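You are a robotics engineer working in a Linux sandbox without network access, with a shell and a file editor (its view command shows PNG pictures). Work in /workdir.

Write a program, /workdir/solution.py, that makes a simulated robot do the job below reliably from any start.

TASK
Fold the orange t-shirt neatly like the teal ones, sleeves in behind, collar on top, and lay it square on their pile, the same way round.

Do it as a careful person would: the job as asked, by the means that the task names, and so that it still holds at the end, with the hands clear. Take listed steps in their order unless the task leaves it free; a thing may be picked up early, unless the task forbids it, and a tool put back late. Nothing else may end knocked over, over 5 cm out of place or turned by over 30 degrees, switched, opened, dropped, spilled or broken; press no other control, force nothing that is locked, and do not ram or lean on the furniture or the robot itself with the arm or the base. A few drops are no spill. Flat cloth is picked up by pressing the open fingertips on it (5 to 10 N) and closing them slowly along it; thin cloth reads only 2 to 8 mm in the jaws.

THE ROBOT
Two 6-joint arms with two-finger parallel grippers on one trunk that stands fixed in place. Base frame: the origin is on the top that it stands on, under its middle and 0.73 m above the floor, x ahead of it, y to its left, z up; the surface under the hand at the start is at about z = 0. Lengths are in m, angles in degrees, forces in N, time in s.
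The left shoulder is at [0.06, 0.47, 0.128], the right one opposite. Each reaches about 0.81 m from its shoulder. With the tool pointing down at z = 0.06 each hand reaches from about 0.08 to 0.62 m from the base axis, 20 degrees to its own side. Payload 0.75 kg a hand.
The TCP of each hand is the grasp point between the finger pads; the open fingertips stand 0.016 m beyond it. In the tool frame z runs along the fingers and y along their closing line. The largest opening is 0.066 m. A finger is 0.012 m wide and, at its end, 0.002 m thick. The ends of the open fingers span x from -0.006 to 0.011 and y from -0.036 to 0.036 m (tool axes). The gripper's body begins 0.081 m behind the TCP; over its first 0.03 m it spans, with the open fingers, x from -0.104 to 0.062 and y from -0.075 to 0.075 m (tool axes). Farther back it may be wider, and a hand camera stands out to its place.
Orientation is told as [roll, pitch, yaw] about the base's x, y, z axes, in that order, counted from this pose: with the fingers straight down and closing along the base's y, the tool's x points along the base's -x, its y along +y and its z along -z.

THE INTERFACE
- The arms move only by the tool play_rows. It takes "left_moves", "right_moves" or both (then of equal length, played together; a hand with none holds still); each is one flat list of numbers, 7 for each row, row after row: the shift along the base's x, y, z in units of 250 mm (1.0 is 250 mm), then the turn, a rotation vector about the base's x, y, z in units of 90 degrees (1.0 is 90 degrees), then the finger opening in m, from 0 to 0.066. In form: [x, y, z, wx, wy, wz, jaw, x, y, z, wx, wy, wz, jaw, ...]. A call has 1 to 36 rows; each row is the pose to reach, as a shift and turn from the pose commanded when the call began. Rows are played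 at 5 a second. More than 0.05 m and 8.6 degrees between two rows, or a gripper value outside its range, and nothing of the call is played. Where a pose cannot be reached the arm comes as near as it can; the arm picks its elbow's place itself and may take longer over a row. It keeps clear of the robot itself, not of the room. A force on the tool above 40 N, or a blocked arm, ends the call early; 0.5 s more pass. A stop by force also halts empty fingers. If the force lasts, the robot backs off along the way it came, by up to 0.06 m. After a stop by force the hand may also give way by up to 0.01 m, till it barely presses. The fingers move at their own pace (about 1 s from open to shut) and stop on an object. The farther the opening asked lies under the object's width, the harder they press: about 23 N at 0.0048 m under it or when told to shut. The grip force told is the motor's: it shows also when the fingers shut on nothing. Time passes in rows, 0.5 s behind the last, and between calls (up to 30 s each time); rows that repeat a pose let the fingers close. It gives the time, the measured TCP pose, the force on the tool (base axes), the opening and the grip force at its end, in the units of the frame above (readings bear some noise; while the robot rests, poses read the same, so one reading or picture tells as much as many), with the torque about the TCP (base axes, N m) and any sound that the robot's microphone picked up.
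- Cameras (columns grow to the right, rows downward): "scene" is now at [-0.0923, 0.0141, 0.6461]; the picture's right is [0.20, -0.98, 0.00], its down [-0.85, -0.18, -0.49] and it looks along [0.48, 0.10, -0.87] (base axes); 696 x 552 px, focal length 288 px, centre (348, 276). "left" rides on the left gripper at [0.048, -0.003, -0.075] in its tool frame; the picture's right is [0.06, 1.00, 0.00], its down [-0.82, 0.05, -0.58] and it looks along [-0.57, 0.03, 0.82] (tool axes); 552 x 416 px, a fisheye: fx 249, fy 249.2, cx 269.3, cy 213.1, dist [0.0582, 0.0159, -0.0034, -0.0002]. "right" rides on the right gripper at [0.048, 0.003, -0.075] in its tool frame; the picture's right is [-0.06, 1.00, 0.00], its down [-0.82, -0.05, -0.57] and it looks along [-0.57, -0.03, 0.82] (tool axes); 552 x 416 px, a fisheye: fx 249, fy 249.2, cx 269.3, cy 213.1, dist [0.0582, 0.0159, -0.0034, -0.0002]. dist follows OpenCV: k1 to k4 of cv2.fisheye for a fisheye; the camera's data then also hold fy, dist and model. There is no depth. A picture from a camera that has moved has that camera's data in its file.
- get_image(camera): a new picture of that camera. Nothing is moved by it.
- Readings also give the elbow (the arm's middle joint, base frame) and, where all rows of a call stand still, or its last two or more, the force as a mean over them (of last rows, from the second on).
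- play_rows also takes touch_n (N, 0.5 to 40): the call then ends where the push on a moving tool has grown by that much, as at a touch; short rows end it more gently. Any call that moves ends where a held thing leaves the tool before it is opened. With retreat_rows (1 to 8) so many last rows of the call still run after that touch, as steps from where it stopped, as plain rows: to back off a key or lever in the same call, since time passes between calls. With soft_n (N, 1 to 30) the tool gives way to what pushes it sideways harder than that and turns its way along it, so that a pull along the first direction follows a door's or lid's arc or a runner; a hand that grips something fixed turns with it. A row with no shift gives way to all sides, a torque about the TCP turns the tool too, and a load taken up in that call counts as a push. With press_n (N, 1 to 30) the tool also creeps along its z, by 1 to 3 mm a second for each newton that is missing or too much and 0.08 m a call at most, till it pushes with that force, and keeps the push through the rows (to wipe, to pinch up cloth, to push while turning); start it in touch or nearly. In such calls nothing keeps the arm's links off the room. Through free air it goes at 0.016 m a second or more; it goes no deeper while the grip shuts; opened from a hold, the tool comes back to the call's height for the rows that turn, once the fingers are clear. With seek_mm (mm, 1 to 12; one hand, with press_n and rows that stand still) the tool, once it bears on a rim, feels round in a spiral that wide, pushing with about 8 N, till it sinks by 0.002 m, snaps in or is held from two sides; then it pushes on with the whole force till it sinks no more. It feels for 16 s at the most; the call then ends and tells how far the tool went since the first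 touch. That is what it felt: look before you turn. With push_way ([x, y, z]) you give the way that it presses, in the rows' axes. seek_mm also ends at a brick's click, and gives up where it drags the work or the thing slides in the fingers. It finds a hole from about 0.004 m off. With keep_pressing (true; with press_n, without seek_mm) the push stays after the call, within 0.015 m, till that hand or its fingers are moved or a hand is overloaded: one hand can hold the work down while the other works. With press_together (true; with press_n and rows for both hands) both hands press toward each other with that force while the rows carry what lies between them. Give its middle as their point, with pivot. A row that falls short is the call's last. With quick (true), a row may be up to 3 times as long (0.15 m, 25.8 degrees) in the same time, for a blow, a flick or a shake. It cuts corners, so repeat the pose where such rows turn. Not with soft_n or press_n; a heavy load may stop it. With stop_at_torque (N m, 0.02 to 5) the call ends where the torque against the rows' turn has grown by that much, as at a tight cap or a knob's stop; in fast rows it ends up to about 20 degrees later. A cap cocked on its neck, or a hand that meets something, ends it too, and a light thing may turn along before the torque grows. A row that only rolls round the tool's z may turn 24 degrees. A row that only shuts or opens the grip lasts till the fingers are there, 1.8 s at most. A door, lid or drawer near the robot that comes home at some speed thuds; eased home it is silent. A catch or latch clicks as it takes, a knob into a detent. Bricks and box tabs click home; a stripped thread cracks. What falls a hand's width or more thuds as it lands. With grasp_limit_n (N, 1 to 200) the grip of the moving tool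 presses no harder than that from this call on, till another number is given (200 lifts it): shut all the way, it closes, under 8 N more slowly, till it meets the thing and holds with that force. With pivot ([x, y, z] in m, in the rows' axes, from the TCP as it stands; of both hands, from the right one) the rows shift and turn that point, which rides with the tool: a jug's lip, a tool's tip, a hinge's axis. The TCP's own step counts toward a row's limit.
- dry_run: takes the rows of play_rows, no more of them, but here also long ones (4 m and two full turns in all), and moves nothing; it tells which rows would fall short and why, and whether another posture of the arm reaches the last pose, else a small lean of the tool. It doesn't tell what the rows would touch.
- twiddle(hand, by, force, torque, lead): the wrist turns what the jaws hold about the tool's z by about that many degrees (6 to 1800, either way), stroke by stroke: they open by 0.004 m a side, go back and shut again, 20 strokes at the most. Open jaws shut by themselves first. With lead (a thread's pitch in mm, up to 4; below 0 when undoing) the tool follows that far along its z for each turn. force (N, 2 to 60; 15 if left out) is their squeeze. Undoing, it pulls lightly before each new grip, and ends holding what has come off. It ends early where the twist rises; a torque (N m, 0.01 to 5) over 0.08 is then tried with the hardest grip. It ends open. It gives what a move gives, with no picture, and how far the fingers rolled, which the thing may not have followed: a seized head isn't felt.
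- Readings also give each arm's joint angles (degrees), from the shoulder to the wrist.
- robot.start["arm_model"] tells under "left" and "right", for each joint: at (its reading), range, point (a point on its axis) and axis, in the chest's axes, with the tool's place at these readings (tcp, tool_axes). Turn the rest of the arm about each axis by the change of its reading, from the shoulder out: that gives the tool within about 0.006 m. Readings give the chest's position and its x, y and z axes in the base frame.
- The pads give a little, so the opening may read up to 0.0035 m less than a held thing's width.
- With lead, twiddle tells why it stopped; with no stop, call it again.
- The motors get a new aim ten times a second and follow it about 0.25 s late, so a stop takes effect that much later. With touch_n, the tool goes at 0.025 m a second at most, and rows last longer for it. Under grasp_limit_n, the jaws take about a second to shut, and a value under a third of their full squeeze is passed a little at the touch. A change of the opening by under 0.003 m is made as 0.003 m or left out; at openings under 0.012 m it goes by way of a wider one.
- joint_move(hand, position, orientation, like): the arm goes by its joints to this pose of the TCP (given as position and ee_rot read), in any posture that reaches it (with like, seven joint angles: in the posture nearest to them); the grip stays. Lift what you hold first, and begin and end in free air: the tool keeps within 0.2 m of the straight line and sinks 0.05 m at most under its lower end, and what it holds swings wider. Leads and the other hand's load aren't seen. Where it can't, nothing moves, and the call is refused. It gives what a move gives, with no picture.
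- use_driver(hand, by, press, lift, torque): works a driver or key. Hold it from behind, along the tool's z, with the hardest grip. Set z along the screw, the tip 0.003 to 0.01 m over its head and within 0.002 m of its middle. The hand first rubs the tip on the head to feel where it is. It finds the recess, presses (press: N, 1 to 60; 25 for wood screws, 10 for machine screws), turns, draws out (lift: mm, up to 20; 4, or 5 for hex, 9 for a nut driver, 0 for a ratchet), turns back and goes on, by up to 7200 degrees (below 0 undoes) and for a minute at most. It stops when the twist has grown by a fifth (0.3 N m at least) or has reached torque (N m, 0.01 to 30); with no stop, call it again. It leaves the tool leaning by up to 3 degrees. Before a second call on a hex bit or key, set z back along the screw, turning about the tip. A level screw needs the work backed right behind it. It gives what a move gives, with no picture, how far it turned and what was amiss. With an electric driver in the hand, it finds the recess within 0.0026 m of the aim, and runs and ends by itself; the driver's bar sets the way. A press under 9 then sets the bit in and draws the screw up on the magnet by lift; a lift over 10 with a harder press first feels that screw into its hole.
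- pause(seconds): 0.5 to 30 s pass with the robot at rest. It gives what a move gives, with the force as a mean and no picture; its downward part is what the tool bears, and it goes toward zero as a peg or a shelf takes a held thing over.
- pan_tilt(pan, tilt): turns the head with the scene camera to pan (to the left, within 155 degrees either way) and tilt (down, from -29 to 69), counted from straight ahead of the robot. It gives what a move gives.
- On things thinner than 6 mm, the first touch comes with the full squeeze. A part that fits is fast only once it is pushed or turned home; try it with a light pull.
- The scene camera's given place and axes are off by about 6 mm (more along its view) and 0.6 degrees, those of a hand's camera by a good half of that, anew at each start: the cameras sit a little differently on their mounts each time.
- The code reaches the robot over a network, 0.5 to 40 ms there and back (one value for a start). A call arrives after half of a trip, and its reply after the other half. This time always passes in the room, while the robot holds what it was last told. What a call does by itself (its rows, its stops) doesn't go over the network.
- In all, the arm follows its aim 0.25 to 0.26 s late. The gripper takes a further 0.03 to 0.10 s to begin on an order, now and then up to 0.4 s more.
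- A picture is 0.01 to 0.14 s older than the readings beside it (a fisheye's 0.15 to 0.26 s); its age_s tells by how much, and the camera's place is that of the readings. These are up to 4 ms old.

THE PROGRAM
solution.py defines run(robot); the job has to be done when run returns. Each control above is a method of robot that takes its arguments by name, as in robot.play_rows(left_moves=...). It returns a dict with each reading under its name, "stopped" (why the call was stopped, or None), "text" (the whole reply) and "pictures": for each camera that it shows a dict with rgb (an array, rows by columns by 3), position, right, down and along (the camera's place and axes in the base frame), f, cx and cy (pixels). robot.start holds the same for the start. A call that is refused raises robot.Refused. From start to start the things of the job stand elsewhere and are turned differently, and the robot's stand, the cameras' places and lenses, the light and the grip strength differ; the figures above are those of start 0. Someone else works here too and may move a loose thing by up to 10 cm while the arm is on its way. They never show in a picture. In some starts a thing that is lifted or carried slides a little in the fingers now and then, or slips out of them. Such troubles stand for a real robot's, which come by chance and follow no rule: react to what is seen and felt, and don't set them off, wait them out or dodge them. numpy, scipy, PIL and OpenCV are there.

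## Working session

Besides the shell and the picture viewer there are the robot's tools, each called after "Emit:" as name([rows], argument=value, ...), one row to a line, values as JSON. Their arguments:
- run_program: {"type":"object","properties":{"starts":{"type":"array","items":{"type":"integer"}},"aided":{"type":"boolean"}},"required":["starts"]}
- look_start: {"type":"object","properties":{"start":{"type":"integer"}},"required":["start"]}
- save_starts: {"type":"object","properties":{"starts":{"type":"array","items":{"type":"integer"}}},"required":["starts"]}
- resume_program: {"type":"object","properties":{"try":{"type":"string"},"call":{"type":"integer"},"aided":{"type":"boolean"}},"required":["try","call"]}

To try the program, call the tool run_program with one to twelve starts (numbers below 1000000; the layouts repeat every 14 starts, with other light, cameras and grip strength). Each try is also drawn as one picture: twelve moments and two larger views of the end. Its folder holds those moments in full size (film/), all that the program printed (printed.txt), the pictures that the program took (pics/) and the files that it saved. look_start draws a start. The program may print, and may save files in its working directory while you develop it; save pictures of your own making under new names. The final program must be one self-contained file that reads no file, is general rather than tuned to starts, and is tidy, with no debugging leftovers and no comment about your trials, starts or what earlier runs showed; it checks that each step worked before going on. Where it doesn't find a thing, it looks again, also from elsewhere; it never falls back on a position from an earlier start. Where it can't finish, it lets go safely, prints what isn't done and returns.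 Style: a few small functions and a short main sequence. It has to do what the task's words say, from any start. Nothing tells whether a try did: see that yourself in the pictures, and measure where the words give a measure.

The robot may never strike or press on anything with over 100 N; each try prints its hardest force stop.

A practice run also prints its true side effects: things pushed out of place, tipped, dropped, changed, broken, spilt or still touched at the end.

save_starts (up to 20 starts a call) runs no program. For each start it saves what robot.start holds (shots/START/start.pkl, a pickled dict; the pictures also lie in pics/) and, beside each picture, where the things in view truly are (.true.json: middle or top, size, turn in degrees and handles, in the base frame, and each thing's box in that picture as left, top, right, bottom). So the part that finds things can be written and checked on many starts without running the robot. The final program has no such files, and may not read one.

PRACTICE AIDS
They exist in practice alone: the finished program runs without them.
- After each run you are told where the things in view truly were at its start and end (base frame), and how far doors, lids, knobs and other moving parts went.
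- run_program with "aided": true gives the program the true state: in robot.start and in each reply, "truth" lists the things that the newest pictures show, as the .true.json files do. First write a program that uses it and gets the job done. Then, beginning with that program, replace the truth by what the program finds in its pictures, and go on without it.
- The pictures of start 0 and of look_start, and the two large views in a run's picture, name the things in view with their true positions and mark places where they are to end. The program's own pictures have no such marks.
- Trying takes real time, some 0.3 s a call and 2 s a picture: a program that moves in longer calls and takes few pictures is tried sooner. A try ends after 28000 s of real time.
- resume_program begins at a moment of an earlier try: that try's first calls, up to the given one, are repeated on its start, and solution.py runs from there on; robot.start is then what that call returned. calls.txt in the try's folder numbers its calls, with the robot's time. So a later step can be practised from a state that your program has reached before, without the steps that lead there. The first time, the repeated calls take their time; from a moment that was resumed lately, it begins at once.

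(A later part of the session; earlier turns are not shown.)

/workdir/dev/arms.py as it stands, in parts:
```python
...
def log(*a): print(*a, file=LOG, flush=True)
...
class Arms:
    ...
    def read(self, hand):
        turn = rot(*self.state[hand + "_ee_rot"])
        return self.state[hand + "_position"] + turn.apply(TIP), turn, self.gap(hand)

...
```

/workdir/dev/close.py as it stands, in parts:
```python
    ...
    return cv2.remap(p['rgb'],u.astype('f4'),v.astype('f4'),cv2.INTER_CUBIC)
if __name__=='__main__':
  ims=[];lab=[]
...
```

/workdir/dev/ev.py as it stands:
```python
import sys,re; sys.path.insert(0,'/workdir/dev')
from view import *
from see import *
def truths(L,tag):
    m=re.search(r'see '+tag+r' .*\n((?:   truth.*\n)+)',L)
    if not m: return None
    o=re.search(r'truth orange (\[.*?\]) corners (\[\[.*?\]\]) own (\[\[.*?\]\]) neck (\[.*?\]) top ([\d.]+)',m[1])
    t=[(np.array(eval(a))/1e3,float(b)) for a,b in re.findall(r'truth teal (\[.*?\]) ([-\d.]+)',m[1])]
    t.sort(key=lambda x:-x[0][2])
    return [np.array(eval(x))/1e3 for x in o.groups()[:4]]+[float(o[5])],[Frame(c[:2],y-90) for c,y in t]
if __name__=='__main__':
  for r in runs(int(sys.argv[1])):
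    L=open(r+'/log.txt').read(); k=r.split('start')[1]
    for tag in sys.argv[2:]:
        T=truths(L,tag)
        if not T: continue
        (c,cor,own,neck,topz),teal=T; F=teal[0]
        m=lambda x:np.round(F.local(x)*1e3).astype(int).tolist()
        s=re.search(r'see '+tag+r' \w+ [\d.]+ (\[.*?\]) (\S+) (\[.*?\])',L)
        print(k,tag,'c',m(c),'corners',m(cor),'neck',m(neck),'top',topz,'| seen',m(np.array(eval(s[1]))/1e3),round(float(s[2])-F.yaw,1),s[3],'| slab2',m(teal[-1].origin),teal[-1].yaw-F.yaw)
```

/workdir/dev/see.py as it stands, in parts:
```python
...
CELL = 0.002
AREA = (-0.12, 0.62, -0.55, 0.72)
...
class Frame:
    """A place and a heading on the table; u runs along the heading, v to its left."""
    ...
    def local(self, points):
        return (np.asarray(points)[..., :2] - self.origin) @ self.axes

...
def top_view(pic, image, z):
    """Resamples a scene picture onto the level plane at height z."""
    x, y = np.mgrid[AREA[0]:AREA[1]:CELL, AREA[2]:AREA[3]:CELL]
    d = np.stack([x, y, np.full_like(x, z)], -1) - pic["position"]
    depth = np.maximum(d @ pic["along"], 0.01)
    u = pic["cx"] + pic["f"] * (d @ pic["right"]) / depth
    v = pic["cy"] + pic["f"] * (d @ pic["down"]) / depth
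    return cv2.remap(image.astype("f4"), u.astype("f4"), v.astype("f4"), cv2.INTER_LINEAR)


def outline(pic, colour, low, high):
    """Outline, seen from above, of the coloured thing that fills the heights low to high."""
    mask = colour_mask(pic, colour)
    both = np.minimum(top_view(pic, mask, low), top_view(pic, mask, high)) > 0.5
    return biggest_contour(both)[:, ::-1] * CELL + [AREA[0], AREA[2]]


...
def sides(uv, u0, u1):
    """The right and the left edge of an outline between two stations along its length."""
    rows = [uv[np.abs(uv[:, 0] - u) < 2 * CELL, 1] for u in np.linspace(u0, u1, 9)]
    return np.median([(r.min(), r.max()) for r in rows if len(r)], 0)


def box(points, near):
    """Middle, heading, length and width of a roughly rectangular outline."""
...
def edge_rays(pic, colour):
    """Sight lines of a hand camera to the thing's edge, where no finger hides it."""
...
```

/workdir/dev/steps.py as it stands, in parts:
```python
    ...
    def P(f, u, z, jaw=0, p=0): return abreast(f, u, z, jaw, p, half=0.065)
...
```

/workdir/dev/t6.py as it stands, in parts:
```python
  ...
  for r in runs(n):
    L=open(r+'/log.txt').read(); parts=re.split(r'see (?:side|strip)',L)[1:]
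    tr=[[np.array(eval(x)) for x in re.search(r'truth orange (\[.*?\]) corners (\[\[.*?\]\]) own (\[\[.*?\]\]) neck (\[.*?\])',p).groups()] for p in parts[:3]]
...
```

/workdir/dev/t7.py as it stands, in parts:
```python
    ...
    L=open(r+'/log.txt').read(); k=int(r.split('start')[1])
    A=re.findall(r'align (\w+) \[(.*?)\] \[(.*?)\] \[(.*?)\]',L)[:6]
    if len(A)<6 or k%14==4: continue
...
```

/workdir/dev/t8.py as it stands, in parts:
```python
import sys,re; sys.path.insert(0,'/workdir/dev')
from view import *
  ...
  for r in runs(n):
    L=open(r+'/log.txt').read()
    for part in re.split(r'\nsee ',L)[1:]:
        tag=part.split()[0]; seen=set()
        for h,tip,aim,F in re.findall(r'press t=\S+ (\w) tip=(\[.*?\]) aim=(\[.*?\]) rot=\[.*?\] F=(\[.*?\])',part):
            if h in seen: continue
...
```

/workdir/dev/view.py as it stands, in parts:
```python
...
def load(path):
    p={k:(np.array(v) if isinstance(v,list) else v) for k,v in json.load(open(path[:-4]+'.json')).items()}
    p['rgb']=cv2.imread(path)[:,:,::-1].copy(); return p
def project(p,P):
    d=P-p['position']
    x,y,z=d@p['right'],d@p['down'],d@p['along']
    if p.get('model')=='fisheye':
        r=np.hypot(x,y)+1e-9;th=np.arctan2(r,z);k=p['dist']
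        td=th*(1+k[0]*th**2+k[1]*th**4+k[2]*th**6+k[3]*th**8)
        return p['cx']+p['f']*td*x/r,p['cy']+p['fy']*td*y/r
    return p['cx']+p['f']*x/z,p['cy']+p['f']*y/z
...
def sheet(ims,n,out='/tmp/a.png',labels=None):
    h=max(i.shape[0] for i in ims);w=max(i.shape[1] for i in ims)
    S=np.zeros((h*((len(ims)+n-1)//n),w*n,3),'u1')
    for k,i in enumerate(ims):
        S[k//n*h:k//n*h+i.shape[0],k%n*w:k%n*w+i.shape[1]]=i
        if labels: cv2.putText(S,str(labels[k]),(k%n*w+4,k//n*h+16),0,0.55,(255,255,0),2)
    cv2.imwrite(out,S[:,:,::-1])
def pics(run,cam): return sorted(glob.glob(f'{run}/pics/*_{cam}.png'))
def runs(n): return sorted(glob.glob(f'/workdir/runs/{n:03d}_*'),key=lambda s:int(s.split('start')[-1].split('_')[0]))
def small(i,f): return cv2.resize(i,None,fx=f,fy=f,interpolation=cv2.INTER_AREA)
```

```bash
cd /workdir && cat > dev/t9.py <<'E'
import sys,re,pickle; sys.path.insert(0,'/workdir/dev')
from view import *
from see import *
import see as S
from scipy.ndimage import map_coordinates
TH=dict(side=("orange",0.002,0.005),strip=("orange",0.002,0.01),packet=("orange",0.004,0.025),staged=("orange",0.004,0.025),push=("teal",0.02,0.036),laid=("orange",0.046,0.066),mid=("orange",0.046,0.066))
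Z=dict(side=0.004,strip=0.007,packet=0.016,staged=0.014,push=0.028,laid=0.058,mid=0.058)
def tip_of(p,h):
    s=1 if h=='left' else -1
    C=np.array([[0.06*s,1,0],[-0.82,0.05*s,-0.575],[-0.57,0.03*s,0.82]]); u,_,vt=np.linalg.svd(C); C=u@vt
    T=np.array([p['right'],p['down'],p['along']]).T@C
    return p['position']+T@(np.array([0,0,0.016])-[0.048,-0.003*s,-0.075])
def collect():
    out=[]
    for n in (14,15,16):
      for r in runs(n):
        L=open(r+'/log.txt').read(); k=int(r.split('start')[1]); P=pics(r,'scene'); H={h:pics(r,h) for h in ('left','right')}; cnt={}
        for part in re.split(r'\nsee ',L)[1:]:
            tag=part.split()[0]; m=re.search(r'pic '+tag+r' (\d+)',part)
            if not m or tag not in TH: continue
            al=re.findall(r'align (\w+) ',part)
            if not al: continue
            s=P[int(m[1])]; sp=load(s); cnt[tag]=cnt.get(tag,0)+1
            for h in al:
                f=[x for x in H[h] if x>s][0]; p=load(f)
                out.append(dict(k=k,tag=tag,i=cnt[tag],h=h,scene=s,file=f,rays=edge_rays(p,TH[tag][0]),pos=p['position'],tip=tip_of(p,h),points=outline(sp,*TH[tag])))
    pickle.dump(out,open('/tmp/aligns.pkl','wb'))
def fit(d,low,high,n=40,pt=0.05,pz=0.005):
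    rays,tip,points=d['rays'],d['tip'],d['points']
    inside=cv2.fillPoly(np.zeros((370,635),'u1'),[np.round((points-[AREA[0],AREA[2]])/CELL).astype('i4')[:,::-1]],1)
    sdf=(cv2.distanceTransform(1-inside,cv2.DIST_L2,5)-cv2.distanceTransform(inside,cv2.DIST_L2,5))*CELL
    sdf=cv2.GaussianBlur(sdf,(0,0),1)
    def misses(q):
        turn=Rot.from_rotvec(q[3:]); eye,dd=tip+q[:3]+turn.apply(d['pos']-tip),turn.apply(rays)
        g=[eye+dd*((z-eye[2])/np.minimum(dd[:,2:],-0.01)) for z in (low,high)]
        return np.min([map_coordinates(sdf,((x[:,:2]-[AREA[0],AREA[2]])/CELL).T,order=1,mode='nearest',output=float) for x in g],0)*-rays[:,2]
    def cost(q,scale):
        m=misses(q)
        return np.r_[np.sign(m)*np.sqrt(np.log1p((m/scale)**2)*n/len(rays)),q[:2]/0.012,q[2]/pz,q[3:]/pt]
    q=np.zeros(6)
    for scale in (0.02,0.006,0.002):
        q=least_squares(cost,q,x_scale=[0.01]*3+[0.05]*3,args=(scale,),max_nfev=25,diff_step=None).x
    return np.r_[q[:3]*1e3,np.degrees(q[3:]),np.median(abs(misses(q)))*1e3]
def report(D,f,tags):
    np.set_printoptions(precision=1,suppress=True,linewidth=200)
    for tag in tags:
        for h in ('left','right'):
          for i in (1,2) if tag=='side' else (1,):
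            ds=[d for d in D if d['tag']==tag and d['h']==h and d['i']==i and len(d['rays'])>30]
            if not ds: continue
            v=np.array([f(d) for d in ds]); ks=np.array([d['k']%14 for d in ds])
            w=np.concatenate([(v[ks==k]-v[ks==k].mean(0))*np.sqrt((ks==k).sum()/((ks==k).sum()-1)) for k in set(ks) if (ks==k).sum()>1] or [v*0])
            print(f'{tag:7}{i}',h[0],len(v),'mean',v.mean(0),'sd',v.std(0),'within',np.sqrt((w**2).mean(0))[2:6])
if __name__=='__main__':
    if not os.path.exists('/tmp/aligns.pkl'): collect()
    D=pickle.load(open('/tmp/aligns.pkl','rb'))
    print('one plane'); report(D,lambda d:fit(d,Z[d['tag']],Z[d['tag']]),TH)
    print('prism'); report(D,lambda d:fit(d,*TH[d['tag']][1:]),TH)
E
time python3 dev/t9.py
```

```text
one plane
side   1 l 12 mean [ 7.5  2.3  4.4 -0.5 -0.3 -1.6  0.4] sd [ 6.6 10.6  2.4  1.4  1.1  2.3  0.1] within [0. 0. 0. 0.]
side   2 l 12 mean [ 1.5  7.   0.1  1.1 -2.  -1.   0.7] sd [6.7 7.4 4.8 1.5 1.8 1.6 0.2] within [0. 0. 0. 0.]
side   1 r 12 mean [ 2.2 -1.4  1.  -1.6 -2.2  0.6  0.5] sd [8.2 6.9 4.8 1.4 1.2 2.3 0.1] within [0. 0. 0. 0.]
side   2 r 12 mean [13.   9.4 -1.1 -2.5 -1.9 -0.6  0.5] sd [8.8 8.1 1.9 2.2 0.9 1.9 0.1] within [0. 0. 0. 0.]
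strip  1 l 12 mean [16.   5.3 10.9  0.8 -0.4 -1.   1. ] sd [6.8 6.7 3.1 1.9 2.  1.7 0.2] within [0. 0. 0. 0.]
strip  1 r 12 mean [11.   0.2  2.8 -2.6 -0.5  0.4  0.7] sd [4.8 7.  5.1 1.8 1.9 1.8 0.2] within [0. 0. 0. 0.]
packet 1 r 12 mean [-3.6 -0.3  7.   0.2 -4.8  0.9  1. ] sd [ 7.5 12.1  5.6  1.4  1.7  2.6  0.1] within [0. 0. 0. 0.]
staged 1 l 12 mean [ 2.1  6.9  1.3 -0.6  5.  -0.3  1.3] sd [8.8 8.9 2.6 2.8 2.2 1.9 0.2] within [0. 0. 0. 0.]
staged 1 r 12 mean [ 1.6  5.8 -3.8 -6.   0.6  1.5  1.5] sd [ 5.7 10.7  3.9  2.1  3.   2.1  0.6] within [0. 0. 0. 0.]
push   1 l 12 mean [-5.7  0.1  3.2  0.5 -1.7 -1.1  0.9] sd [12.6  7.   2.4  2.5  1.1  1.5  0.2] within [0. 0. 0. 0.]
laid   1 r 10 mean [-20.9   3.8   3.7  -2.5   0.8  -0.6   1.2] sd [11.1  7.1  2.2  2.6  3.   3.9  0.4] within [0. 0. 0. 0.]
mid    1 l 10 mean [-8.7  6.7  4.2 -0.3  1.7 -0.1  1.3] sd [7.9 9.6 1.6 1.4 5.7 2.1 0.5] within [0. 0. 0. 0.]
prism
side   1 l 12 mean [ 8.   2.4  5.  -0.6 -0.3 -1.7  0.4] sd [ 6.6 10.6  2.3  1.4  1.1  2.3  0.1] within [0. 0. 0. 0.]
side   2 l 12 mean [ 1.5  6.6  0.9  1.2 -2.  -1.   0.7] sd [6.7 7.5 4.9 1.5 1.9 1.6 0.2] within [0. 0. 0. 0.]
side   1 r 12 mean [ 1.9 -0.7  1.4 -1.8 -2.3  0.6  0.5] sd [8.3 7.2 4.5 1.4 1.2 2.3 0.1] within [0. 0. 0. 0.]
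side   2 r 12 mean [13.6  9.4 -0.4 -2.4 -1.9 -0.4  0.5] sd [8.9 8.1 1.9 2.2 0.9 1.9 0.1] within [0. 0. 0. 0.]
strip  1 l 12 mean [16.   6.4 12.9  0.4 -0.5 -0.8  1. ] sd [7.  6.9 3.  1.8 1.9 2.1 0.3] within [0. 0. 0. 0.]
strip  1 r 12 mean [10.6 -1.3  4.9 -2.1 -0.6  0.3  0.8] sd [5.  6.7 4.5 2.1 1.9 1.9 0.3] within [0. 0. 0. 0.]
packet 1 r 12 mean [-3.5  0.4 14.9 -0.1 -4.8  0.8  1.1] sd [ 9.  12.4  5.8  1.6  2.1  2.5  0.2] within [0. 0. 0. 0.]
staged 1 l 12 mean [ 2.7 11.1  5.5 -2.6  4.2 -0.8  1.2] sd [8.  9.3 3.3 2.5 2.4 2.1 0.4] within [0. 0. 0. 0.]
staged 1 r 12 mean [ 5.6  3.6 -0.2 -4.7  2.7  1.7  1.6] sd [5.5 9.9 3.7 2.1 2.5 2.5 0.7] within [0. 0. 0. 0.]
push   1 l 12 mean [-7.3  0.7  5.8 -0.7 -1.9 -0.9  1. ] sd [13.1  5.8  3.3  2.4  1.2  1.6  0.3] within [0. 0. 0. 0.]
laid   1 r 10 mean [-21.5   2.9   4.6  -1.    1.9  -0.1   1.4] sd [12.4  6.7  1.7  2.3  4.   3.3  0.4] within [0. 0. 0. 0.]
mid    1 l 10 mean [-7.9  5.4  5.7  1.4  1.9  0.2  1.4] sd [8.7 7.6 1.8 1.1 5.8 2.  0.5] within [0. 0. 0. 0.]
real	0m20.052s
user	0m19.398s
sys	0m0.916s
```

```bash
cd /workdir && cat > dev/t10.py <<'E'
import sys; sys.path.insert(0,'/workdir/dev')
from t9 import *
D=pickle.load(open('/tmp/aligns.pkl','rb')); ims=[];lab=[]
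for d in D:
    if d['tag']!='staged': continue
    r=os.path.dirname(os.path.dirname(d['file'])); L=open(r+'/log.txt').read(); part=L[L.index('see staged'):]
    K=box(d['points'],30)[0]; h=d['h'][0]
    m=re.search(r'press t=\S+ '+h+r' tip=(\[.*?\])',part); g=re.search(r'shut t=\S+ '+h+r' .*gap=(\S+)',part)
    if not m: continue
    tip=np.array(eval(m[1]))/1e3
    G=d['pos']+d['rays']*((0.012-d['pos'][2])/d['rays'][:,2:])
    uv=Frame(tip[:2],K.yaw).local(G); near=uv[(abs(uv[:,1])<0.03)&(abs(uv[:,0])<0.06)]
    out=[]
    for kw in (dict(),dict(pt=0.02,pz=0.003),dict(n=8,pt=0.03,pz=0.003)):
        q=fit(d,0.014,0.014,**kw); uvs=K.local(d['points']); t=K.local(tip[:2]+q[:2]/1e3)
        out.append(round((uvs[abs(uvs[:,1]-t[1])<0.008,0].max()-t[0])*1e3))
    print(d['k'],h,'local edge ahead of tip',len(near),np.round(np.median(near[:,0])*1e3) if len(near) else None,'by fits',out,'gap',g and g[1])
    if d['k'] in (64,67,73): ims.append(load(d['file'])['rgb']); lab.append(f"{d['k']}{h}")
sheet([small(i,0.75) for i in ims],3,labels=lab)
E
python3 dev/t10.py
```

```text
64 l local edge ahead of tip 24 2.0 by fits [-3, -2, 2] gap 0.0065
64 r local edge ahead of tip 19 9.0 by fits [3, 6, 7] gap 0.0068
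65 l local edge ahead of tip 28 1.0 by fits [-2, -2, -2] gap 0.0066
65 r local edge ahead of tip 23 9.0 by fits [2, 9, 10] gap 0.0072
66 l local edge ahead of tip 7 9.0 by fits [-4, 5, 8] gap 0.0061
66 r local edge ahead of tip 24 -1.0 by fits [6, 6, 6] gap 0.008
67 l local edge ahead of tip 15 1.0 by fits [1, 6, 4] gap 0.0056
67 r local edge ahead of tip 27 -38.0 by fits [1, 5, 5] gap 0.0024
68 l local edge ahead of tip 26 9.0 by fits [1, 9, 9] gap 0.0067
68 r local edge ahead of tip 20 -2.0 by fits [-1, 3, 4] gap 0.008
69 l local edge ahead of tip 20 5.0 by fits [0, 2, 3] gap 0.0064
69 r local edge ahead of tip 17 2.0 by fits [-1, 1, 4] gap 0.0081
70 l local edge ahead of tip 14 11.0 by fits [8, 9, 11] gap 0.0067
70 r local edge ahead of tip 17 -4.0 by fits [-1, 1, 2] gap 0.0053
71 l local edge ahead of tip 31 2.0 by fits [1, 2, 2] gap 0.0074
71 r local edge ahead of tip 20 7.0 by fits [0, 7, 8] gap 0.0074
72 l local edge ahead of tip 16 5.0 by fits [1, 3, 2] gap 0.008
72 r local edge ahead of tip 30 8.0 by fits [1, 4, 7] gap 0.0073
73 l local edge ahead of tip 21 1.0 by fits [-2, -1, 1] gap 0.0016
73 r local edge ahead of tip 24 1.0 by fits [6, 4, 4] gap 0.0068
74 l local edge ahead of tip 11 6.0 by fits [-2, 1, 5] gap 0.0081
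74 r local edge ahead of tip 22 6.0 by fits [2, 7, 9] gap 0.0067
```

View /tmp/a.png

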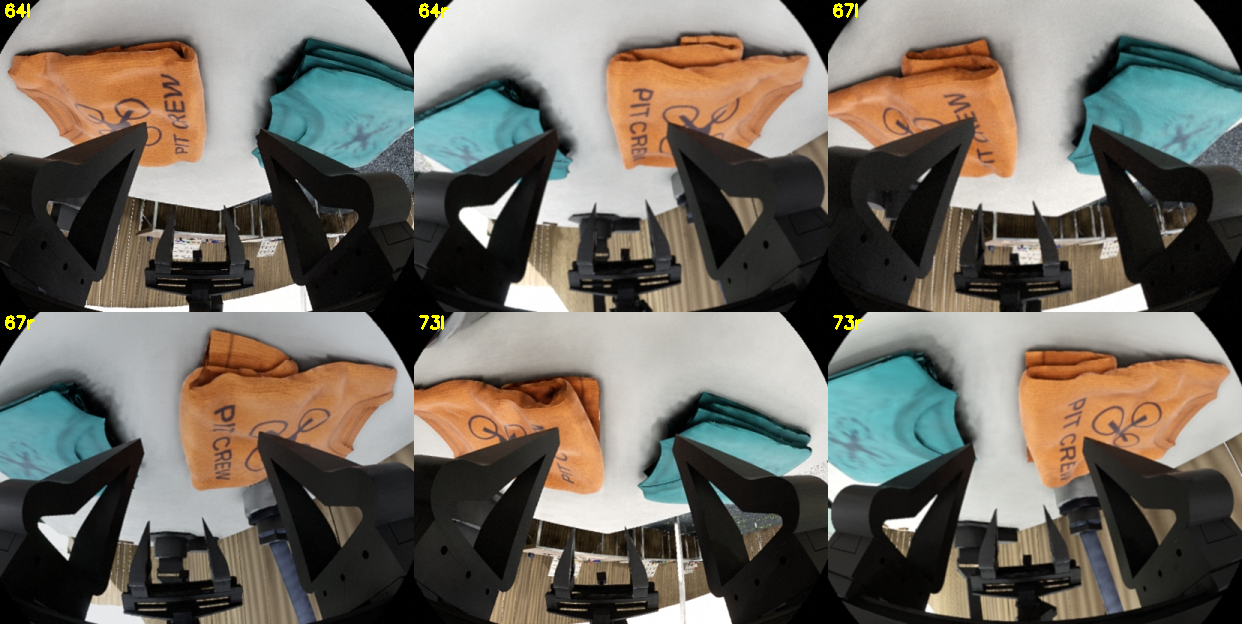

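```bash
cd /workdir && cat > dev/t11.py <<'E'
import sys,re; sys.path.insert(0,'/workdir/dev')
from view import *
from see import *
from ev import truths
rows=[]
for n in map(int,sys.argv[1:]):
  for r in runs(n):
    L=open(r+'/log.txt').read(); k=int(r.split('start')[1]); hd=L.split('\n')[0]
    T=truths(L,'staged'); U=truths(L,'laid')
    if not T: continue
    (c,cor,own,neck,topz),teal=T
    y=float(re.search(r'see staged \w+ [\d.]+ \[.*?\] (\S+)',L)[1]); F=Frame(neck[:2],y)
    m=lambda x:np.round(F.local(x)*1e3).astype(int).tolist()
    s=''
    if U:
        (c2,cor2,own2,neck2,top2),teal=U; G=teal[0]; a=G.local(own2[:2]).mean(0)-G.local(neck2); s=f'final hem-neck {np.round(a*1e3)} top {top2}'
    rows.append((hd.split()[2],k,hd,'hem from neck',m(own[:2]),'top',topz,s))
for x in sorted(rows): print(*x[1:])
E
python3 dev/t11.py 14 15 16
```

```text
66 10 0.214 0.11 0.2 0.11 0.172 0.008 1 hem from neck [[134, -61], [149, -24]] top 0.04 final hem-neck [ 34. -52.] top 0.072
67 11 0.214 0.11 0.2 0.085 0.172 0.008 1 hem from neck [[219, -42], [203, 33]] top 0.044 
72 2 0.214 0.11 0.2 0.11 0.172 0.008 1 hem from neck [[162, 1], [155, 46]] top 0.039 final hem-neck [46. 33.] top 0.07
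73 3 0.214 0.11 0.2 0.085 0.172 0.008 -1 hem from neck [[223, -13], [233, 9]] top 0.048 final hem-neck [93. 77.] top 0.091
43 1 0.212 0.12 0.2 0.15 0.17 0.009 hem from neck [[190, -27], [188, 15]] top 0.042 
46 4 0.212 0.12 0.2 0.12 0.17 0.009 hem from neck [[144, -33], [161, -14]] top 0.039 
49 7 0.212 0.12 0.2 0.15 0.165 0.006 hem from neck [[156, -19], [155, 15]] top 0.038 
55 13 0.212 0.12 0.2 0.15 0.17 0.009 hem from neck [[158, -28], [153, -13]] top 0.039 
56 0 0.214 0.13 0.2 0.14 0.174 0.008 hem from neck [[162, -12], [153, 33]] top 0.048 
57 1 0.214 0.13 0.2 0.12 0.174 0.008 hem from neck [[144, -24], [135, 22]] top 0.042 final hem-neck [12.  6.] top 0.076
58 2 0.214 0.13 0.2 0.14 0.174 0.008 hem from neck [[132, -29], [112, 10]] top 0.038 final hem-neck [ 19. -18.] top 0.076
59 3 0.214 0.13 0.2 0.12 0.174 0.008 hem from neck [[171, -29], [148, 19]] top 0.039 final hem-neck [38.  8.] top 0.072
60 4 0.214 0.13 0.2 0.14 0.174 0.008 hem from neck [[124, -47], [143, 2]] top 0.037 final hem-neck [35. -8.] top 0.078
61 5 0.214 0.13 0.2 0.12 0.174 0.008 hem from neck [[156, -12], [151, 49]] top 0.04 final hem-neck [28. 26.] top 0.079
62 6 0.214 0.13 0.2 0.14 0.174 0.008 hem from neck [[145, -21], [135, 1]] top 0.038 final hem-neck [ 15. -26.] top 0.074
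63 7 0.214 0.13 0.2 0.12 0.174 0.008 hem from neck [[160, -15], [171, 19]] top 0.046 final hem-neck [28. 22.] top 0.077
64 8 0.214 0.13 0.2 0.11 0.172 0.008 1 hem from neck [[151, -34], [135, 17]] top 0.04 final hem-neck [ 32. -11.] top 0.07
65 9 0.214 0.13 0.2 0.085 0.172 0.008 -1 hem from neck [[180, -13], [184, 29]] top 0.037 final hem-neck [32. 11.] top 0.072
68 12 0.214 0.13 0.2 0.11 0.172 0.008 -1 hem from neck [[153, -43], [140, -13]] top 0.042 final hem-neck [  9. -39.] top 0.07
69 13 0.214 0.13 0.2 0.085 0.172 0.008 1 hem from neck [[138, -36], [143, 28]] top 0.037 final hem-neck [29. 11.] top 0.072
70 0 0.214 0.13 0.2 0.11 0.172 0.008 -1 hem from neck [[144, -5], [148, 15]] top 0.049 final hem-neck [12.  6.] top 0.076
71 1 0.214 0.13 0.2 0.085 0.172 0.008 1 hem from neck [[196, -35], [194, 46]] top 0.04 final hem-neck [32. 12.] top 0.073
74 4 0.214 0.13 0.2 0.11 0.172 0.008 1 hem from neck [[106, -52], [135, -20]] top 0.037 final hem-neck [  3. -23.] top 0.073
75 5 0.214 0.13 0.2 0.085 0.172 0.008 1 hem from neck [[148, -44], [151, 26]] top 0.039 
42 0 0.212 0.135 0.2 0.12 0.17 0.009 hem from neck [[115, -55], [138, -13]] top 0.041 
45 3 0.212 0.135 0.2 0.15 0.165 0.006 hem from neck [[145, -55], [137, -13]] top 0.042 
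48 6 0.212 0.135 0.2 0.12 0.165 0.006 hem from neck [[125, -25], [136, 16]] top 0.04 
54 12 0.212 0.135 0.2 0.12 0.17 0.009 hem from neck [[138, -46], [156, 4]] top 0.039 
44 2 0.22 0.145 0.21 0.12 0.165 0.006 hem from neck [[118, -5], [114, 47]] top 0.037 
47 5 0.22 0.145 0.21 0.15 0.17 0.009 hem from neck [[146, -21], [147, 14]] top 0.036 
50 8 0.22 0.145 0.21 0.12 0.17 0.009 hem from neck [[139, -7], [140, 33]] top 0.039 
53 11 0.22 0.145 0.21 0.15 0.165 0.006 hem from neck [[132, -28], [131, 19]] top 0.04 
```

```bash
cd /workdir && cat > dev/t12.py <<'E'
import sys; sys.path.insert(0,'/workdir/dev')
from t9 import *
D=pickle.load(open('/tmp/aligns.pkl','rb'))
for kw in (dict(n=8,pt=0.03,pz=0.003),dict(n=15,pt=0.02,pz=0.003)):
    print(kw); report(D,lambda d:fit(d,Z[d['tag']],Z[d['tag']],**kw),TH)
E
python3 dev/t12.py | sed 's/within.*//'
```

```text
{'n': 8, 'pt': 0.03, 'pz': 0.003}
side   1 l 12 mean [11.9  3.2  1.3  0.  -0.  -0.3  0.8] sd [7.2 6.6 0.7 1.  0.3 0.8 0.4] 
side   2 l 12 mean [ 2.7  7.4  0.6  0.5 -0.4 -0.6  1.1] sd [6.4 8.8 1.5 0.8 0.4 1.  0.6] 
side   1 r 12 mean [ 3.8 -3.5  0.7 -0.7 -0.7  0.3  0.7] sd [8.6 9.3 1.1 0.8 0.5 2.  0.1] 
side   2 r 12 mean [11.1 -1.   0.6 -0.7 -0.3  0.2  0.8] sd [8.6 7.5 1.1 1.6 0.3 1.2 0.2] 
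strip  1 l 12 mean [10.9  0.   2.5 -0.8 -0.9  0.4  2.3] sd [7.4 6.4 1.1 1.1 0.8 0.6 1.2] 
strip  1 r 12 mean [ 6.3 -4.4  0.2 -1.1 -1.1  0.1  1.3] sd [5.  8.2 2.  1.5 1.1 0.6 0.6] 
packet 1 r 12 mean [ 3.6 -1.   2.4 -0.1 -0.5  0.5  2.7] sd [9.2 8.5 1.7 0.4 0.7 0.6 1.1] 
staged 1 l 12 mean [-1.1  4.5  0.6 -0.2  1.1 -0.2  2.3] sd [7.5 8.4 1.  1.2 0.8 0.7 1. ] 
staged 1 r 12 mean [ 1.6 -3.4 -0.1 -1.2  0.3  0.5  3. ] sd [6.2 7.7 0.7 0.5 0.9 0.5 1.6] 
push   1 l 12 mean [-4.6  1.1  0.7 -0.2 -0.7 -0.6  1.3] sd [10.8  7.7  1.2  1.5  0.6  0.7  0.3] 
laid   1 r 10 mean [-6.6  1.   0.3 -0.5  0.6  0.   2.9] sd [2.5 6.3 1.  1.1 1.2 0.4 2.8] 
mid    1 l 10 mean [-4.7  4.1  0.8  0.4  0.5  0.1  2.8] sd [7.6 6.  0.4 0.7 1.1 0.6 3. ] 
{'n': 15, 'pt': 0.02, 'pz': 0.003}
side   1 l 12 mean [11.9  3.1  1.6 -0.   0.1 -0.3  0.8] sd [7.5 8.7 0.8 0.9 0.3 0.7 0.4] 
side   2 l 12 mean [ 2.8  8.3  1.1  0.2 -0.3 -0.5  1.1] sd [6.5 9.9 2.6 0.5 0.3 0.9 0.6] 
side   1 r 12 mean [ 4.1 -4.4  1.6 -0.6 -0.6  0.3  0.7] sd [8.8 9.8 1.7 0.6 0.4 1.8 0.1] 
side   2 r 12 mean [12.2 -1.3  0.1 -0.7 -0.1  0.2  0.8] sd [ 8.2 11.4  1.5  1.3  0.3  1.   0.3] 
strip  1 l 12 mean [17.7  0.7  4.  -0.5 -0.5  0.2  1.7] sd [9.6 8.1 1.7 0.8 0.8 0.7 0.8] 
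strip  1 r 12 mean [ 9.  -7.   0.3 -0.8 -0.8  0.2  1.3] sd [7.2 9.8 3.1 1.  1.  0.5 0.6] 
packet 1 r 12 mean [ 4.3 -0.8  3.8 -0.1 -0.4  0.4  2.4] sd [9.5 9.  3.1 0.4 0.4 0.5 1.1] 
staged 1 l 12 mean [-3.1  7.2  1.1 -0.2  1.  -0.1  2.6] sd [ 8.2 10.5  1.9  0.9  0.7  0.5  1.6] 
staged 1 r 12 mean [ 2.1 -4.6 -0.1 -1.   0.3  0.4  2.9] sd [7.  9.7 1.3 0.4 0.8 0.3 1.5] 
push   1 l 12 mean [-5.   1.3  1.1 -0.1 -0.7 -0.4  1.3] sd [12.3 10.2  2.   1.1  0.5  0.5  0.3] 
laid   1 r 10 mean [-11.4   0.6   0.3  -0.6   0.4   0.    2.7] sd [ 6.  10.8  1.6  0.8  0.9  0.4  2.7] 
mid    1 l 10 mean [-8.3  5.5  1.1  0.2  0.4  0.1  2.7] sd [11.2  6.9  0.6  0.5  0.9  0.4  2.6] 
```

```bash
cd /workdir && diff dev/see.py dev/see_print.py; grep -n "def fold_side" -A14 dev/steps_014.py | head -30; ls runs/015_start56/pics | head; ls runs/016_start64/pics | head -20; python3 - <<'E'
import sys; sys.path.insert(0,'/workdir/dev')
from view import *
ims=[]
for k in (64,72):
    r=f'/workdir/runs/016_start{k}'
    ims+= [load(pics(r,'left')[1])['rgb'],load(pics(r,'right')[2])['rgb']]
sheet(ims,2)
E
```

```text
3d2
< from scipy.interpolate import CubicHermiteSpline
42,46c41,45
< def route(a, b, count=13):
<     """Frames on a smooth curve from a to b that always runs along their v axis."""
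<     span = np.linalg.norm(b.origin - a.origin) * np.sign(a.local(b.origin)[1])
<     curve = CubicHermiteSpline([0, 1], [a.origin, b.origin], [span * a.axes[:, 1], span * b.axes[:, 1]])
<     return [Frame(curve(t), np.degrees(np.arctan2(*(curve(t, 1) / span * [-1, 1])))) for t in np.linspace(0, 1, count)]
---
> def between(a, b, t):
>     """The frame at the share t of the circular arc from a to b."""
>     half = np.radians(wrap(b.yaw - a.yaw)) / 2 + 1e-9
>     chord = rot(0, 0, np.degrees(half * (t - 1))).apply(np.r_[b.origin - a.origin, 0])[:2]
>     return Frame(a.origin + chord * np.sin(half * t) / np.sin(half), a.yaw + np.degrees(2 * half * t))
66,68c65,67
< def top_view(pic, image, z):
<     """Resamples a scene picture onto the level plane at height z."""
<     x, y = np.mgrid[AREA[0]:AREA[1]:CELL, AREA[2]:AREA[3]:CELL]
---
> def top_view(pic, image, z, corner=AREA[::2], size=(370, 635), cell=CELL):
>     """Resamples a camera's image onto the level plane at height z."""
>     x, y = np.indices(size) * cell + np.reshape(corner, (2, 1, 1))
70,73c69,75
<     depth = np.maximum(d @ pic["along"], 0.01)
<     u = pic["cx"] + pic["f"] * (d @ pic["right"]) / depth
<     v = pic["cy"] + pic["f"] * (d @ pic["down"]) / depth
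<     return cv2.remap(image.astype("f4"), u.astype("f4"), v.astype("f4"), cv2.INTER_LINEAR)
---
>     right, down, depth = d @ pic["right"], d @ pic["down"], np.maximum(d @ pic["along"], 0.01)
>     if pic.get("model") == "fisheye":
>         radius = np.hypot(right, down) + 1e-9
>         angle = np.arctan2(radius, depth)
>         depth = radius / (angle * np.polyval([*pic["dist"][::-1], 1], angle ** 2))
>     col, row = pic["cx"] + pic["f"] * right / depth, pic["cy"] + pic["f"] * down / depth
>     return cv2.remap(image.astype("f4"), col.astype("f4"), row.astype("f4"), cv2.INTER_LINEAR)
80c82
<     return biggest_contour(both)[:, ::-1] * CELL + [AREA[0], AREA[2]]
---
>     return biggest_contour(both)[:, ::-1] * CELL + AREA[::2]
170a173,197
> 
> 
> def ink(pic, middle, reach):
>     """Dark print around a point of the cloth, in cells of 1 mm, and the cloth's brightness there."""
>     red = top_view(pic, pic["rgb"][..., 0], middle[2], middle[:2] - np.array(reach) / 1000, np.multiply(reach, 2), 0.001)
>     red = cv2.GaussianBlur(red, (0, 0), 1.2)
>     cloth = cv2.morphologyEx(red, cv2.MORPH_CLOSE, np.ones((15, 15)))
>     return 1 - red / (cloth + 1), cloth
> 
> 
> def print_shift(scene, pic, middle):
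>     """How far the print lies in the scene picture from where the hand's picture places it."""
>     patch, cloth = ink(pic, middle, (50, 35))
>     free = cv2.erode((cloth > 0.6 * np.percentile(cloth, 80)).astype("u1"), np.ones((5, 5)))
>     match = np.nan_to_num(cv2.matchTemplate(ink(scene, middle, (70, 50))[0], patch, cv2.TM_CCOEFF_NORMED, mask=free), posinf=0)
>     return (np.array(np.unravel_index(match.argmax(), match.shape)) - (20, 15)) / 1000, match.max()
> 
> 
> def corrected(pic, tip, q):
>     """The picture with its camera shifted by q[:3] and turned about the fingertips by q[3:]."""
>     turn = Rot.from_rotvec(q[3:])
>     return {**pic, "position": tip + q[:3] + turn.apply(pic["position"] - tip),
>             **{axis: turn.apply(pic[axis]) for axis in ("right", "down", "along")}}
> 
> 
20:def fold_side(arms, side, width, first, taper):
21-    points, frame, length, _ = see(arms, FLAT, 'side')
22-    right, left = sides(frame.local(points), 0.03 - length / 2, 0.2 - length / 2 if first else length / 2 - 0.08)
23-    v = (left + right) / 2 + side * (width / 2 + 0.002) if first else (left if side < 0 else right) + side * width
24-    line = frame.moved(-length / 2, v - side * taper, side * np.degrees(taper / (length - 0.065)))
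25-    far, near = HANDS[::side]
26-    drag = max(0.005, 0.105 - side * line.point(length / 2, 0)[1]) if first else 0.005
27-
28-    def pose(out, z, jaw=0, roll=0, taut=0.004):
29-        return {far: (line.point(length - 0.065 + taut, side * out, z), rot(0, 0, line.yaw) * rot(-side * roll, 0, 0) * rot(0, -35, 0), jaw),
30-                near: (line.point(0.05 - taut, side * out, z), rot(0, 0, line.yaw) * rot(0, 15, 0), jaw)}
31-
32-    hover = pose(0, 0.05, 0.048, taut=0)
33-    aside = {far: lifted(hover, 0.06)[far], near: (line.point(0.07, -side * 0.21, 0.11), *hover[near][1:])}
34-    arms.go(aside, hover)
000_left.json
000_left.png
000_right.json
000_right.png
000_scene.json
000_scene.png
003_scene.json
003_scene.png
004_scene.json
004_scene.png
000_left.json
000_left.png
000_right.json
000_right.png
000_scene.json
000_scene.png
003_scene.json
003_scene.png
004_scene.json
004_scene.png
006_left.json
006_left.png
007_right.json
007_right.png
016_scene.json
016_scene.png
018_left.json
018_left.png
019_right.json
019_right.png
```

View /tmp/a.png

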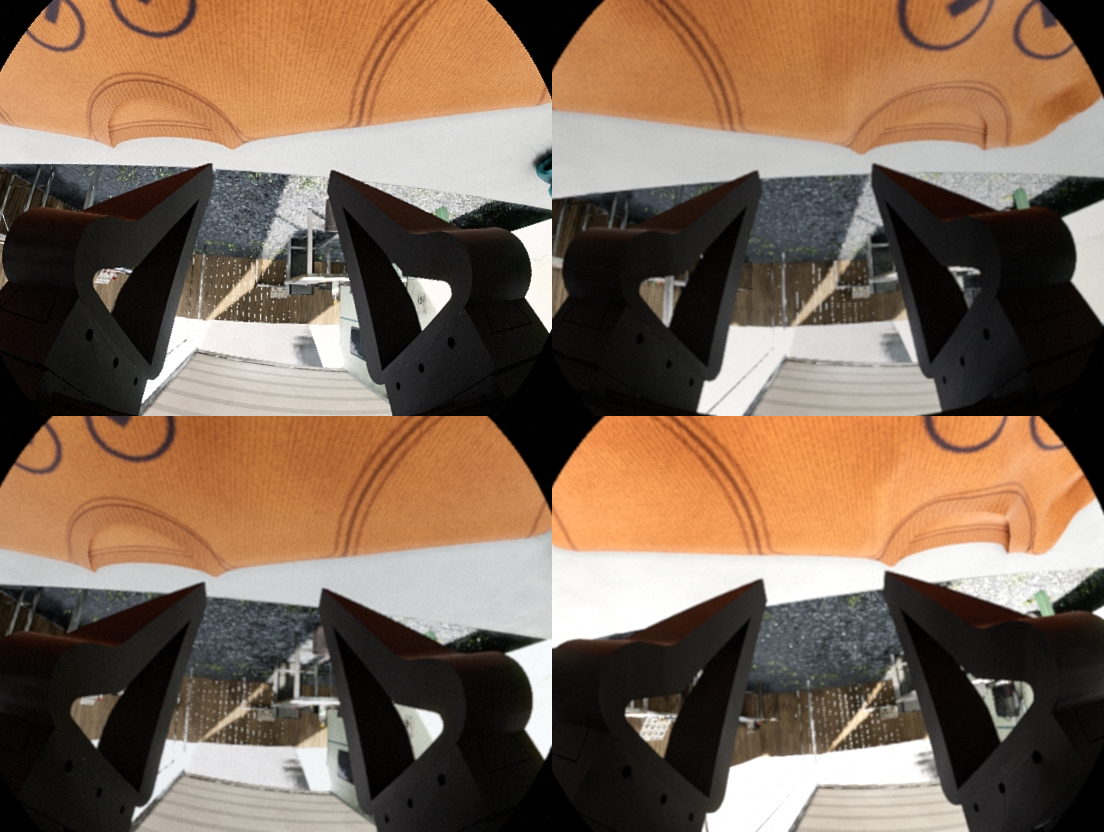

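```bash
cd /workdir && cat > dev/t13.py <<'E'
import sys; sys.path.insert(0,'/workdir/dev')
from t9 import *
def logo(p,F,l):
    g=np.mgrid[-0.05:0.05:0.001,-0.075:0.075:0.001]; c=np.array([l/2-0.125,F[1]])
    for _ in range(4):
        P=np.stack([g[0]+c[0],g[1]+c[1]],-1); W=P@F[0].axes.T+F[0].origin
        u,v=project(p,np.dstack([W,np.full_like(g[0],0.005)])); red=cv2.GaussianBlur(cv2.remap(p['rgb'][...,0].astype('f4'),u.astype('f4'),v.astype('f4'),1),(0,0),1.2)
        cl=cv2.morphologyEx(red,cv2.MORPH_CLOSE,np.ones((21,21))); w=np.clip(1-red/(cl+1)-0.2,0,1)*(abs(g[1])<0.055)
        c=(P*w[...,None]).sum((0,1))/w.sum()
    return c
R=[]
for n in map(int,sys.argv[1:]):
  for r in runs(n):
    L=open(r+'/log.txt').read(); k=int(r.split('start')[1]); P=pics(r,'scene'); hd=L.split('\n')[0].split(); W=float(hd[5])
    parts=re.split(r'see (?:side|strip)',L)[1:]
    if len(parts)<3: continue
    S_=[]
    for i in (2,3,4):
        p=load(P[i]); pts=outline(p,'orange',0.002,0.005 if i<4 else 0.01); F,l,w=box(pts,0); uv=F.local(pts)
        f=sides(uv,l/2-0.13,l/2-0.05); n0=sides(uv,0.03-l/2,0.2-l/2)
        lg=logo(p,(F,(n0.mean(),n0[1]-0.085,n0.mean())[i-2]),l); S_.append((F,l,f,lg,pts))
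    row=[k]
    for i,side,h in ((0,1,'left'),(1,-1,'right')):
        F,l,f,lg,pts=S_[i]; p=load([x for x in pics(r,h) if x>P[2+i]][0]); rays=edge_rays(p,'orange')
        tip=np.array(eval(re.findall(r'press t=\S+ '+h[0]+r' tip=(\[.*?\])',parts[i])[-1]))/1e3
        q=np.array(re.search(r'align '+h+r' \[(.*?)\]',parts[i])[1].split(),float)/1e3
        G=p['position']+rays*((0.002-p['position'][2])/rays[:,2:]); uv=Frame(tip[:2],F.yaw).local(G)*[1,side]
        t=[max((x for x in uv if abs(x[1]-c)<0.028),key=lambda x:x[0],default=[0,np.nan]) for c in (-0.032,-0.138)]
        planned=side*(F.local(tip[:2]+q[:2])[1]-lg[1])
        F2,l2,f2,lg2,_=S_[i+1]; got=side*(f2[1 if side>0 else 0]-lg2[1])
        row+=[planned*1e3,-t[0][1]*1e3,(t[0][1]-t[1][1])*1e3,got*1e3]
    row.append((S_[2][2][1]-S_[2][3][1])*1e3)
    R.append(row); print(k,k%14,np.round(row[1:]))
R=np.array(R); print('mean',np.nanmean(R,0).round(1),'\nsd',np.nanstd(R,0).round(1))
for j in (1,5):
    print('corr planned',np.corrcoef(R[:,j],R[:,j+3])[0,1].round(2),'collar tip',np.corrcoef(R[:,j+1],R[:,j+3])[0,1].round(2),np.polyfit(R[:,j+1],R[:,j+3],1).round(2),'sd got-planned',(R[:,j+3]-R[:,j]).std().round(1),'sd got-tip',(R[:,j+3]-R[:,j+1]).std().round(1),'mean',(R[:,j+3]-R[:,j+1]).mean().round(1))
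E
python3 dev/t13.py 14 15 16
```

```text
42 0 [ 83.  37. 106.  84.  93.  25. 140.  83.  75.]
43 1 [88. 23. 94. 81. 91. 37. 98. 86. 82.]
44 2 [ 84.  33. 101.  87.  78.  46. 100.  98.  82.]
45 3 [ 83.  40. 105.  93.  72.  31. 110.  73.  95.]
46 4 [ 88.  35.  99.  91.  82.  25. 111.  82.  90.]
47 5 [85. 31. 99. 88. 80. 32. 96. 83. 84.]
48 6 [82. 29. 94. 87. 80. 45. 65. 91. 87.]
49 7 [ 83.  24.  99.  81.  81.  47. 104.  96.  80.]
50 8 [ 87.  32.  95.  84.  85.  37. 100.  90.  80.]
53 11 [ 86.  24. 111.  81.  83.  42.  96.  85.  79.]
54 12 [ 87.  31.  95.  95.  82.  33. 106.  82.  91.]
55 13 [ 86.  28. 104.  94.  78.  17. 140.  76.  90.]
56 0 [ 87.  36. 104.  92.  81.  43. 114.  87.  96.]
57 1 [88. 11. 99. 71. 92. 46. 98. 97. 71.]
58 2 [88. 40. 98. 96. 81. 39. 92. 91. 91.]
59 3 [ 87.  43. 105.  95.  79.  45. 118.  80. 102.]
60 4 [ 89.  35. 101.  92.  85.  43. 117.  96.  88.]
61 5 [ 86.  36. 103.  86.  87.  40. 100.  87.  90.]
62 6 [ 87.  33.  94.  93.  83.  39. 106.  88.  94.]
63 7 [ 87.  40. 101.  89.  84.  38. 112.  89.  82.]
64 8 [88. 32. 91. 91. 82. 34. 97. 88. 91.]
65 9 [ 88.  28.  92.  81.  87.  43. 115.  95.  80.]
66 10 [ 97.  44. 100. 107.  71.  13. 124.  61. 112.]
67 11 [ 88.  35. 101.  87.  80.  29.  97.  78.  84.]
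68 12 [ 86.  30.  92.  90.  82.  33. 116.  83.  86.]
69 13 [88. 26. 96. 82. 86. 33. 95. 92. 80.]
70 0 [ 89.  42. 107. 100.  76.  29. 119.  73.  89.]
71 1 [ 89.  12. 100.  72.  92.  52. 106.  87.  72.]
72 2 [ 87.  39. 102.  85.  86.  51. 112. 109.  88.]
73 3 [ 87.  38. 105.  97.  80.  33. 108.  86.  96.]
74 4 [ 88.  34. 105.  90.  83.  28. 111.  93.  87.]
75 5 [ 86.  36. 103.  83.  85.  36. 104.  87.  82.]
mean [ 58.9  86.9  32.3 100.   88.3  82.7  36.4 107.1  86.5  86.7] 
sd [ 9.9  2.6  7.6  4.9  7.3  5.   8.9 13.7  8.8  8.3]
corr planned 0.34 collar tip 0.81 [ 0.78 63.11] sd got-planned 6.9 sd got-tip 4.6 mean 56.0
corr planned 0.56 collar tip 0.74 [ 0.73 59.99] sd got-planned 7.3 sd got-tip 6.3 mean 50.2
```

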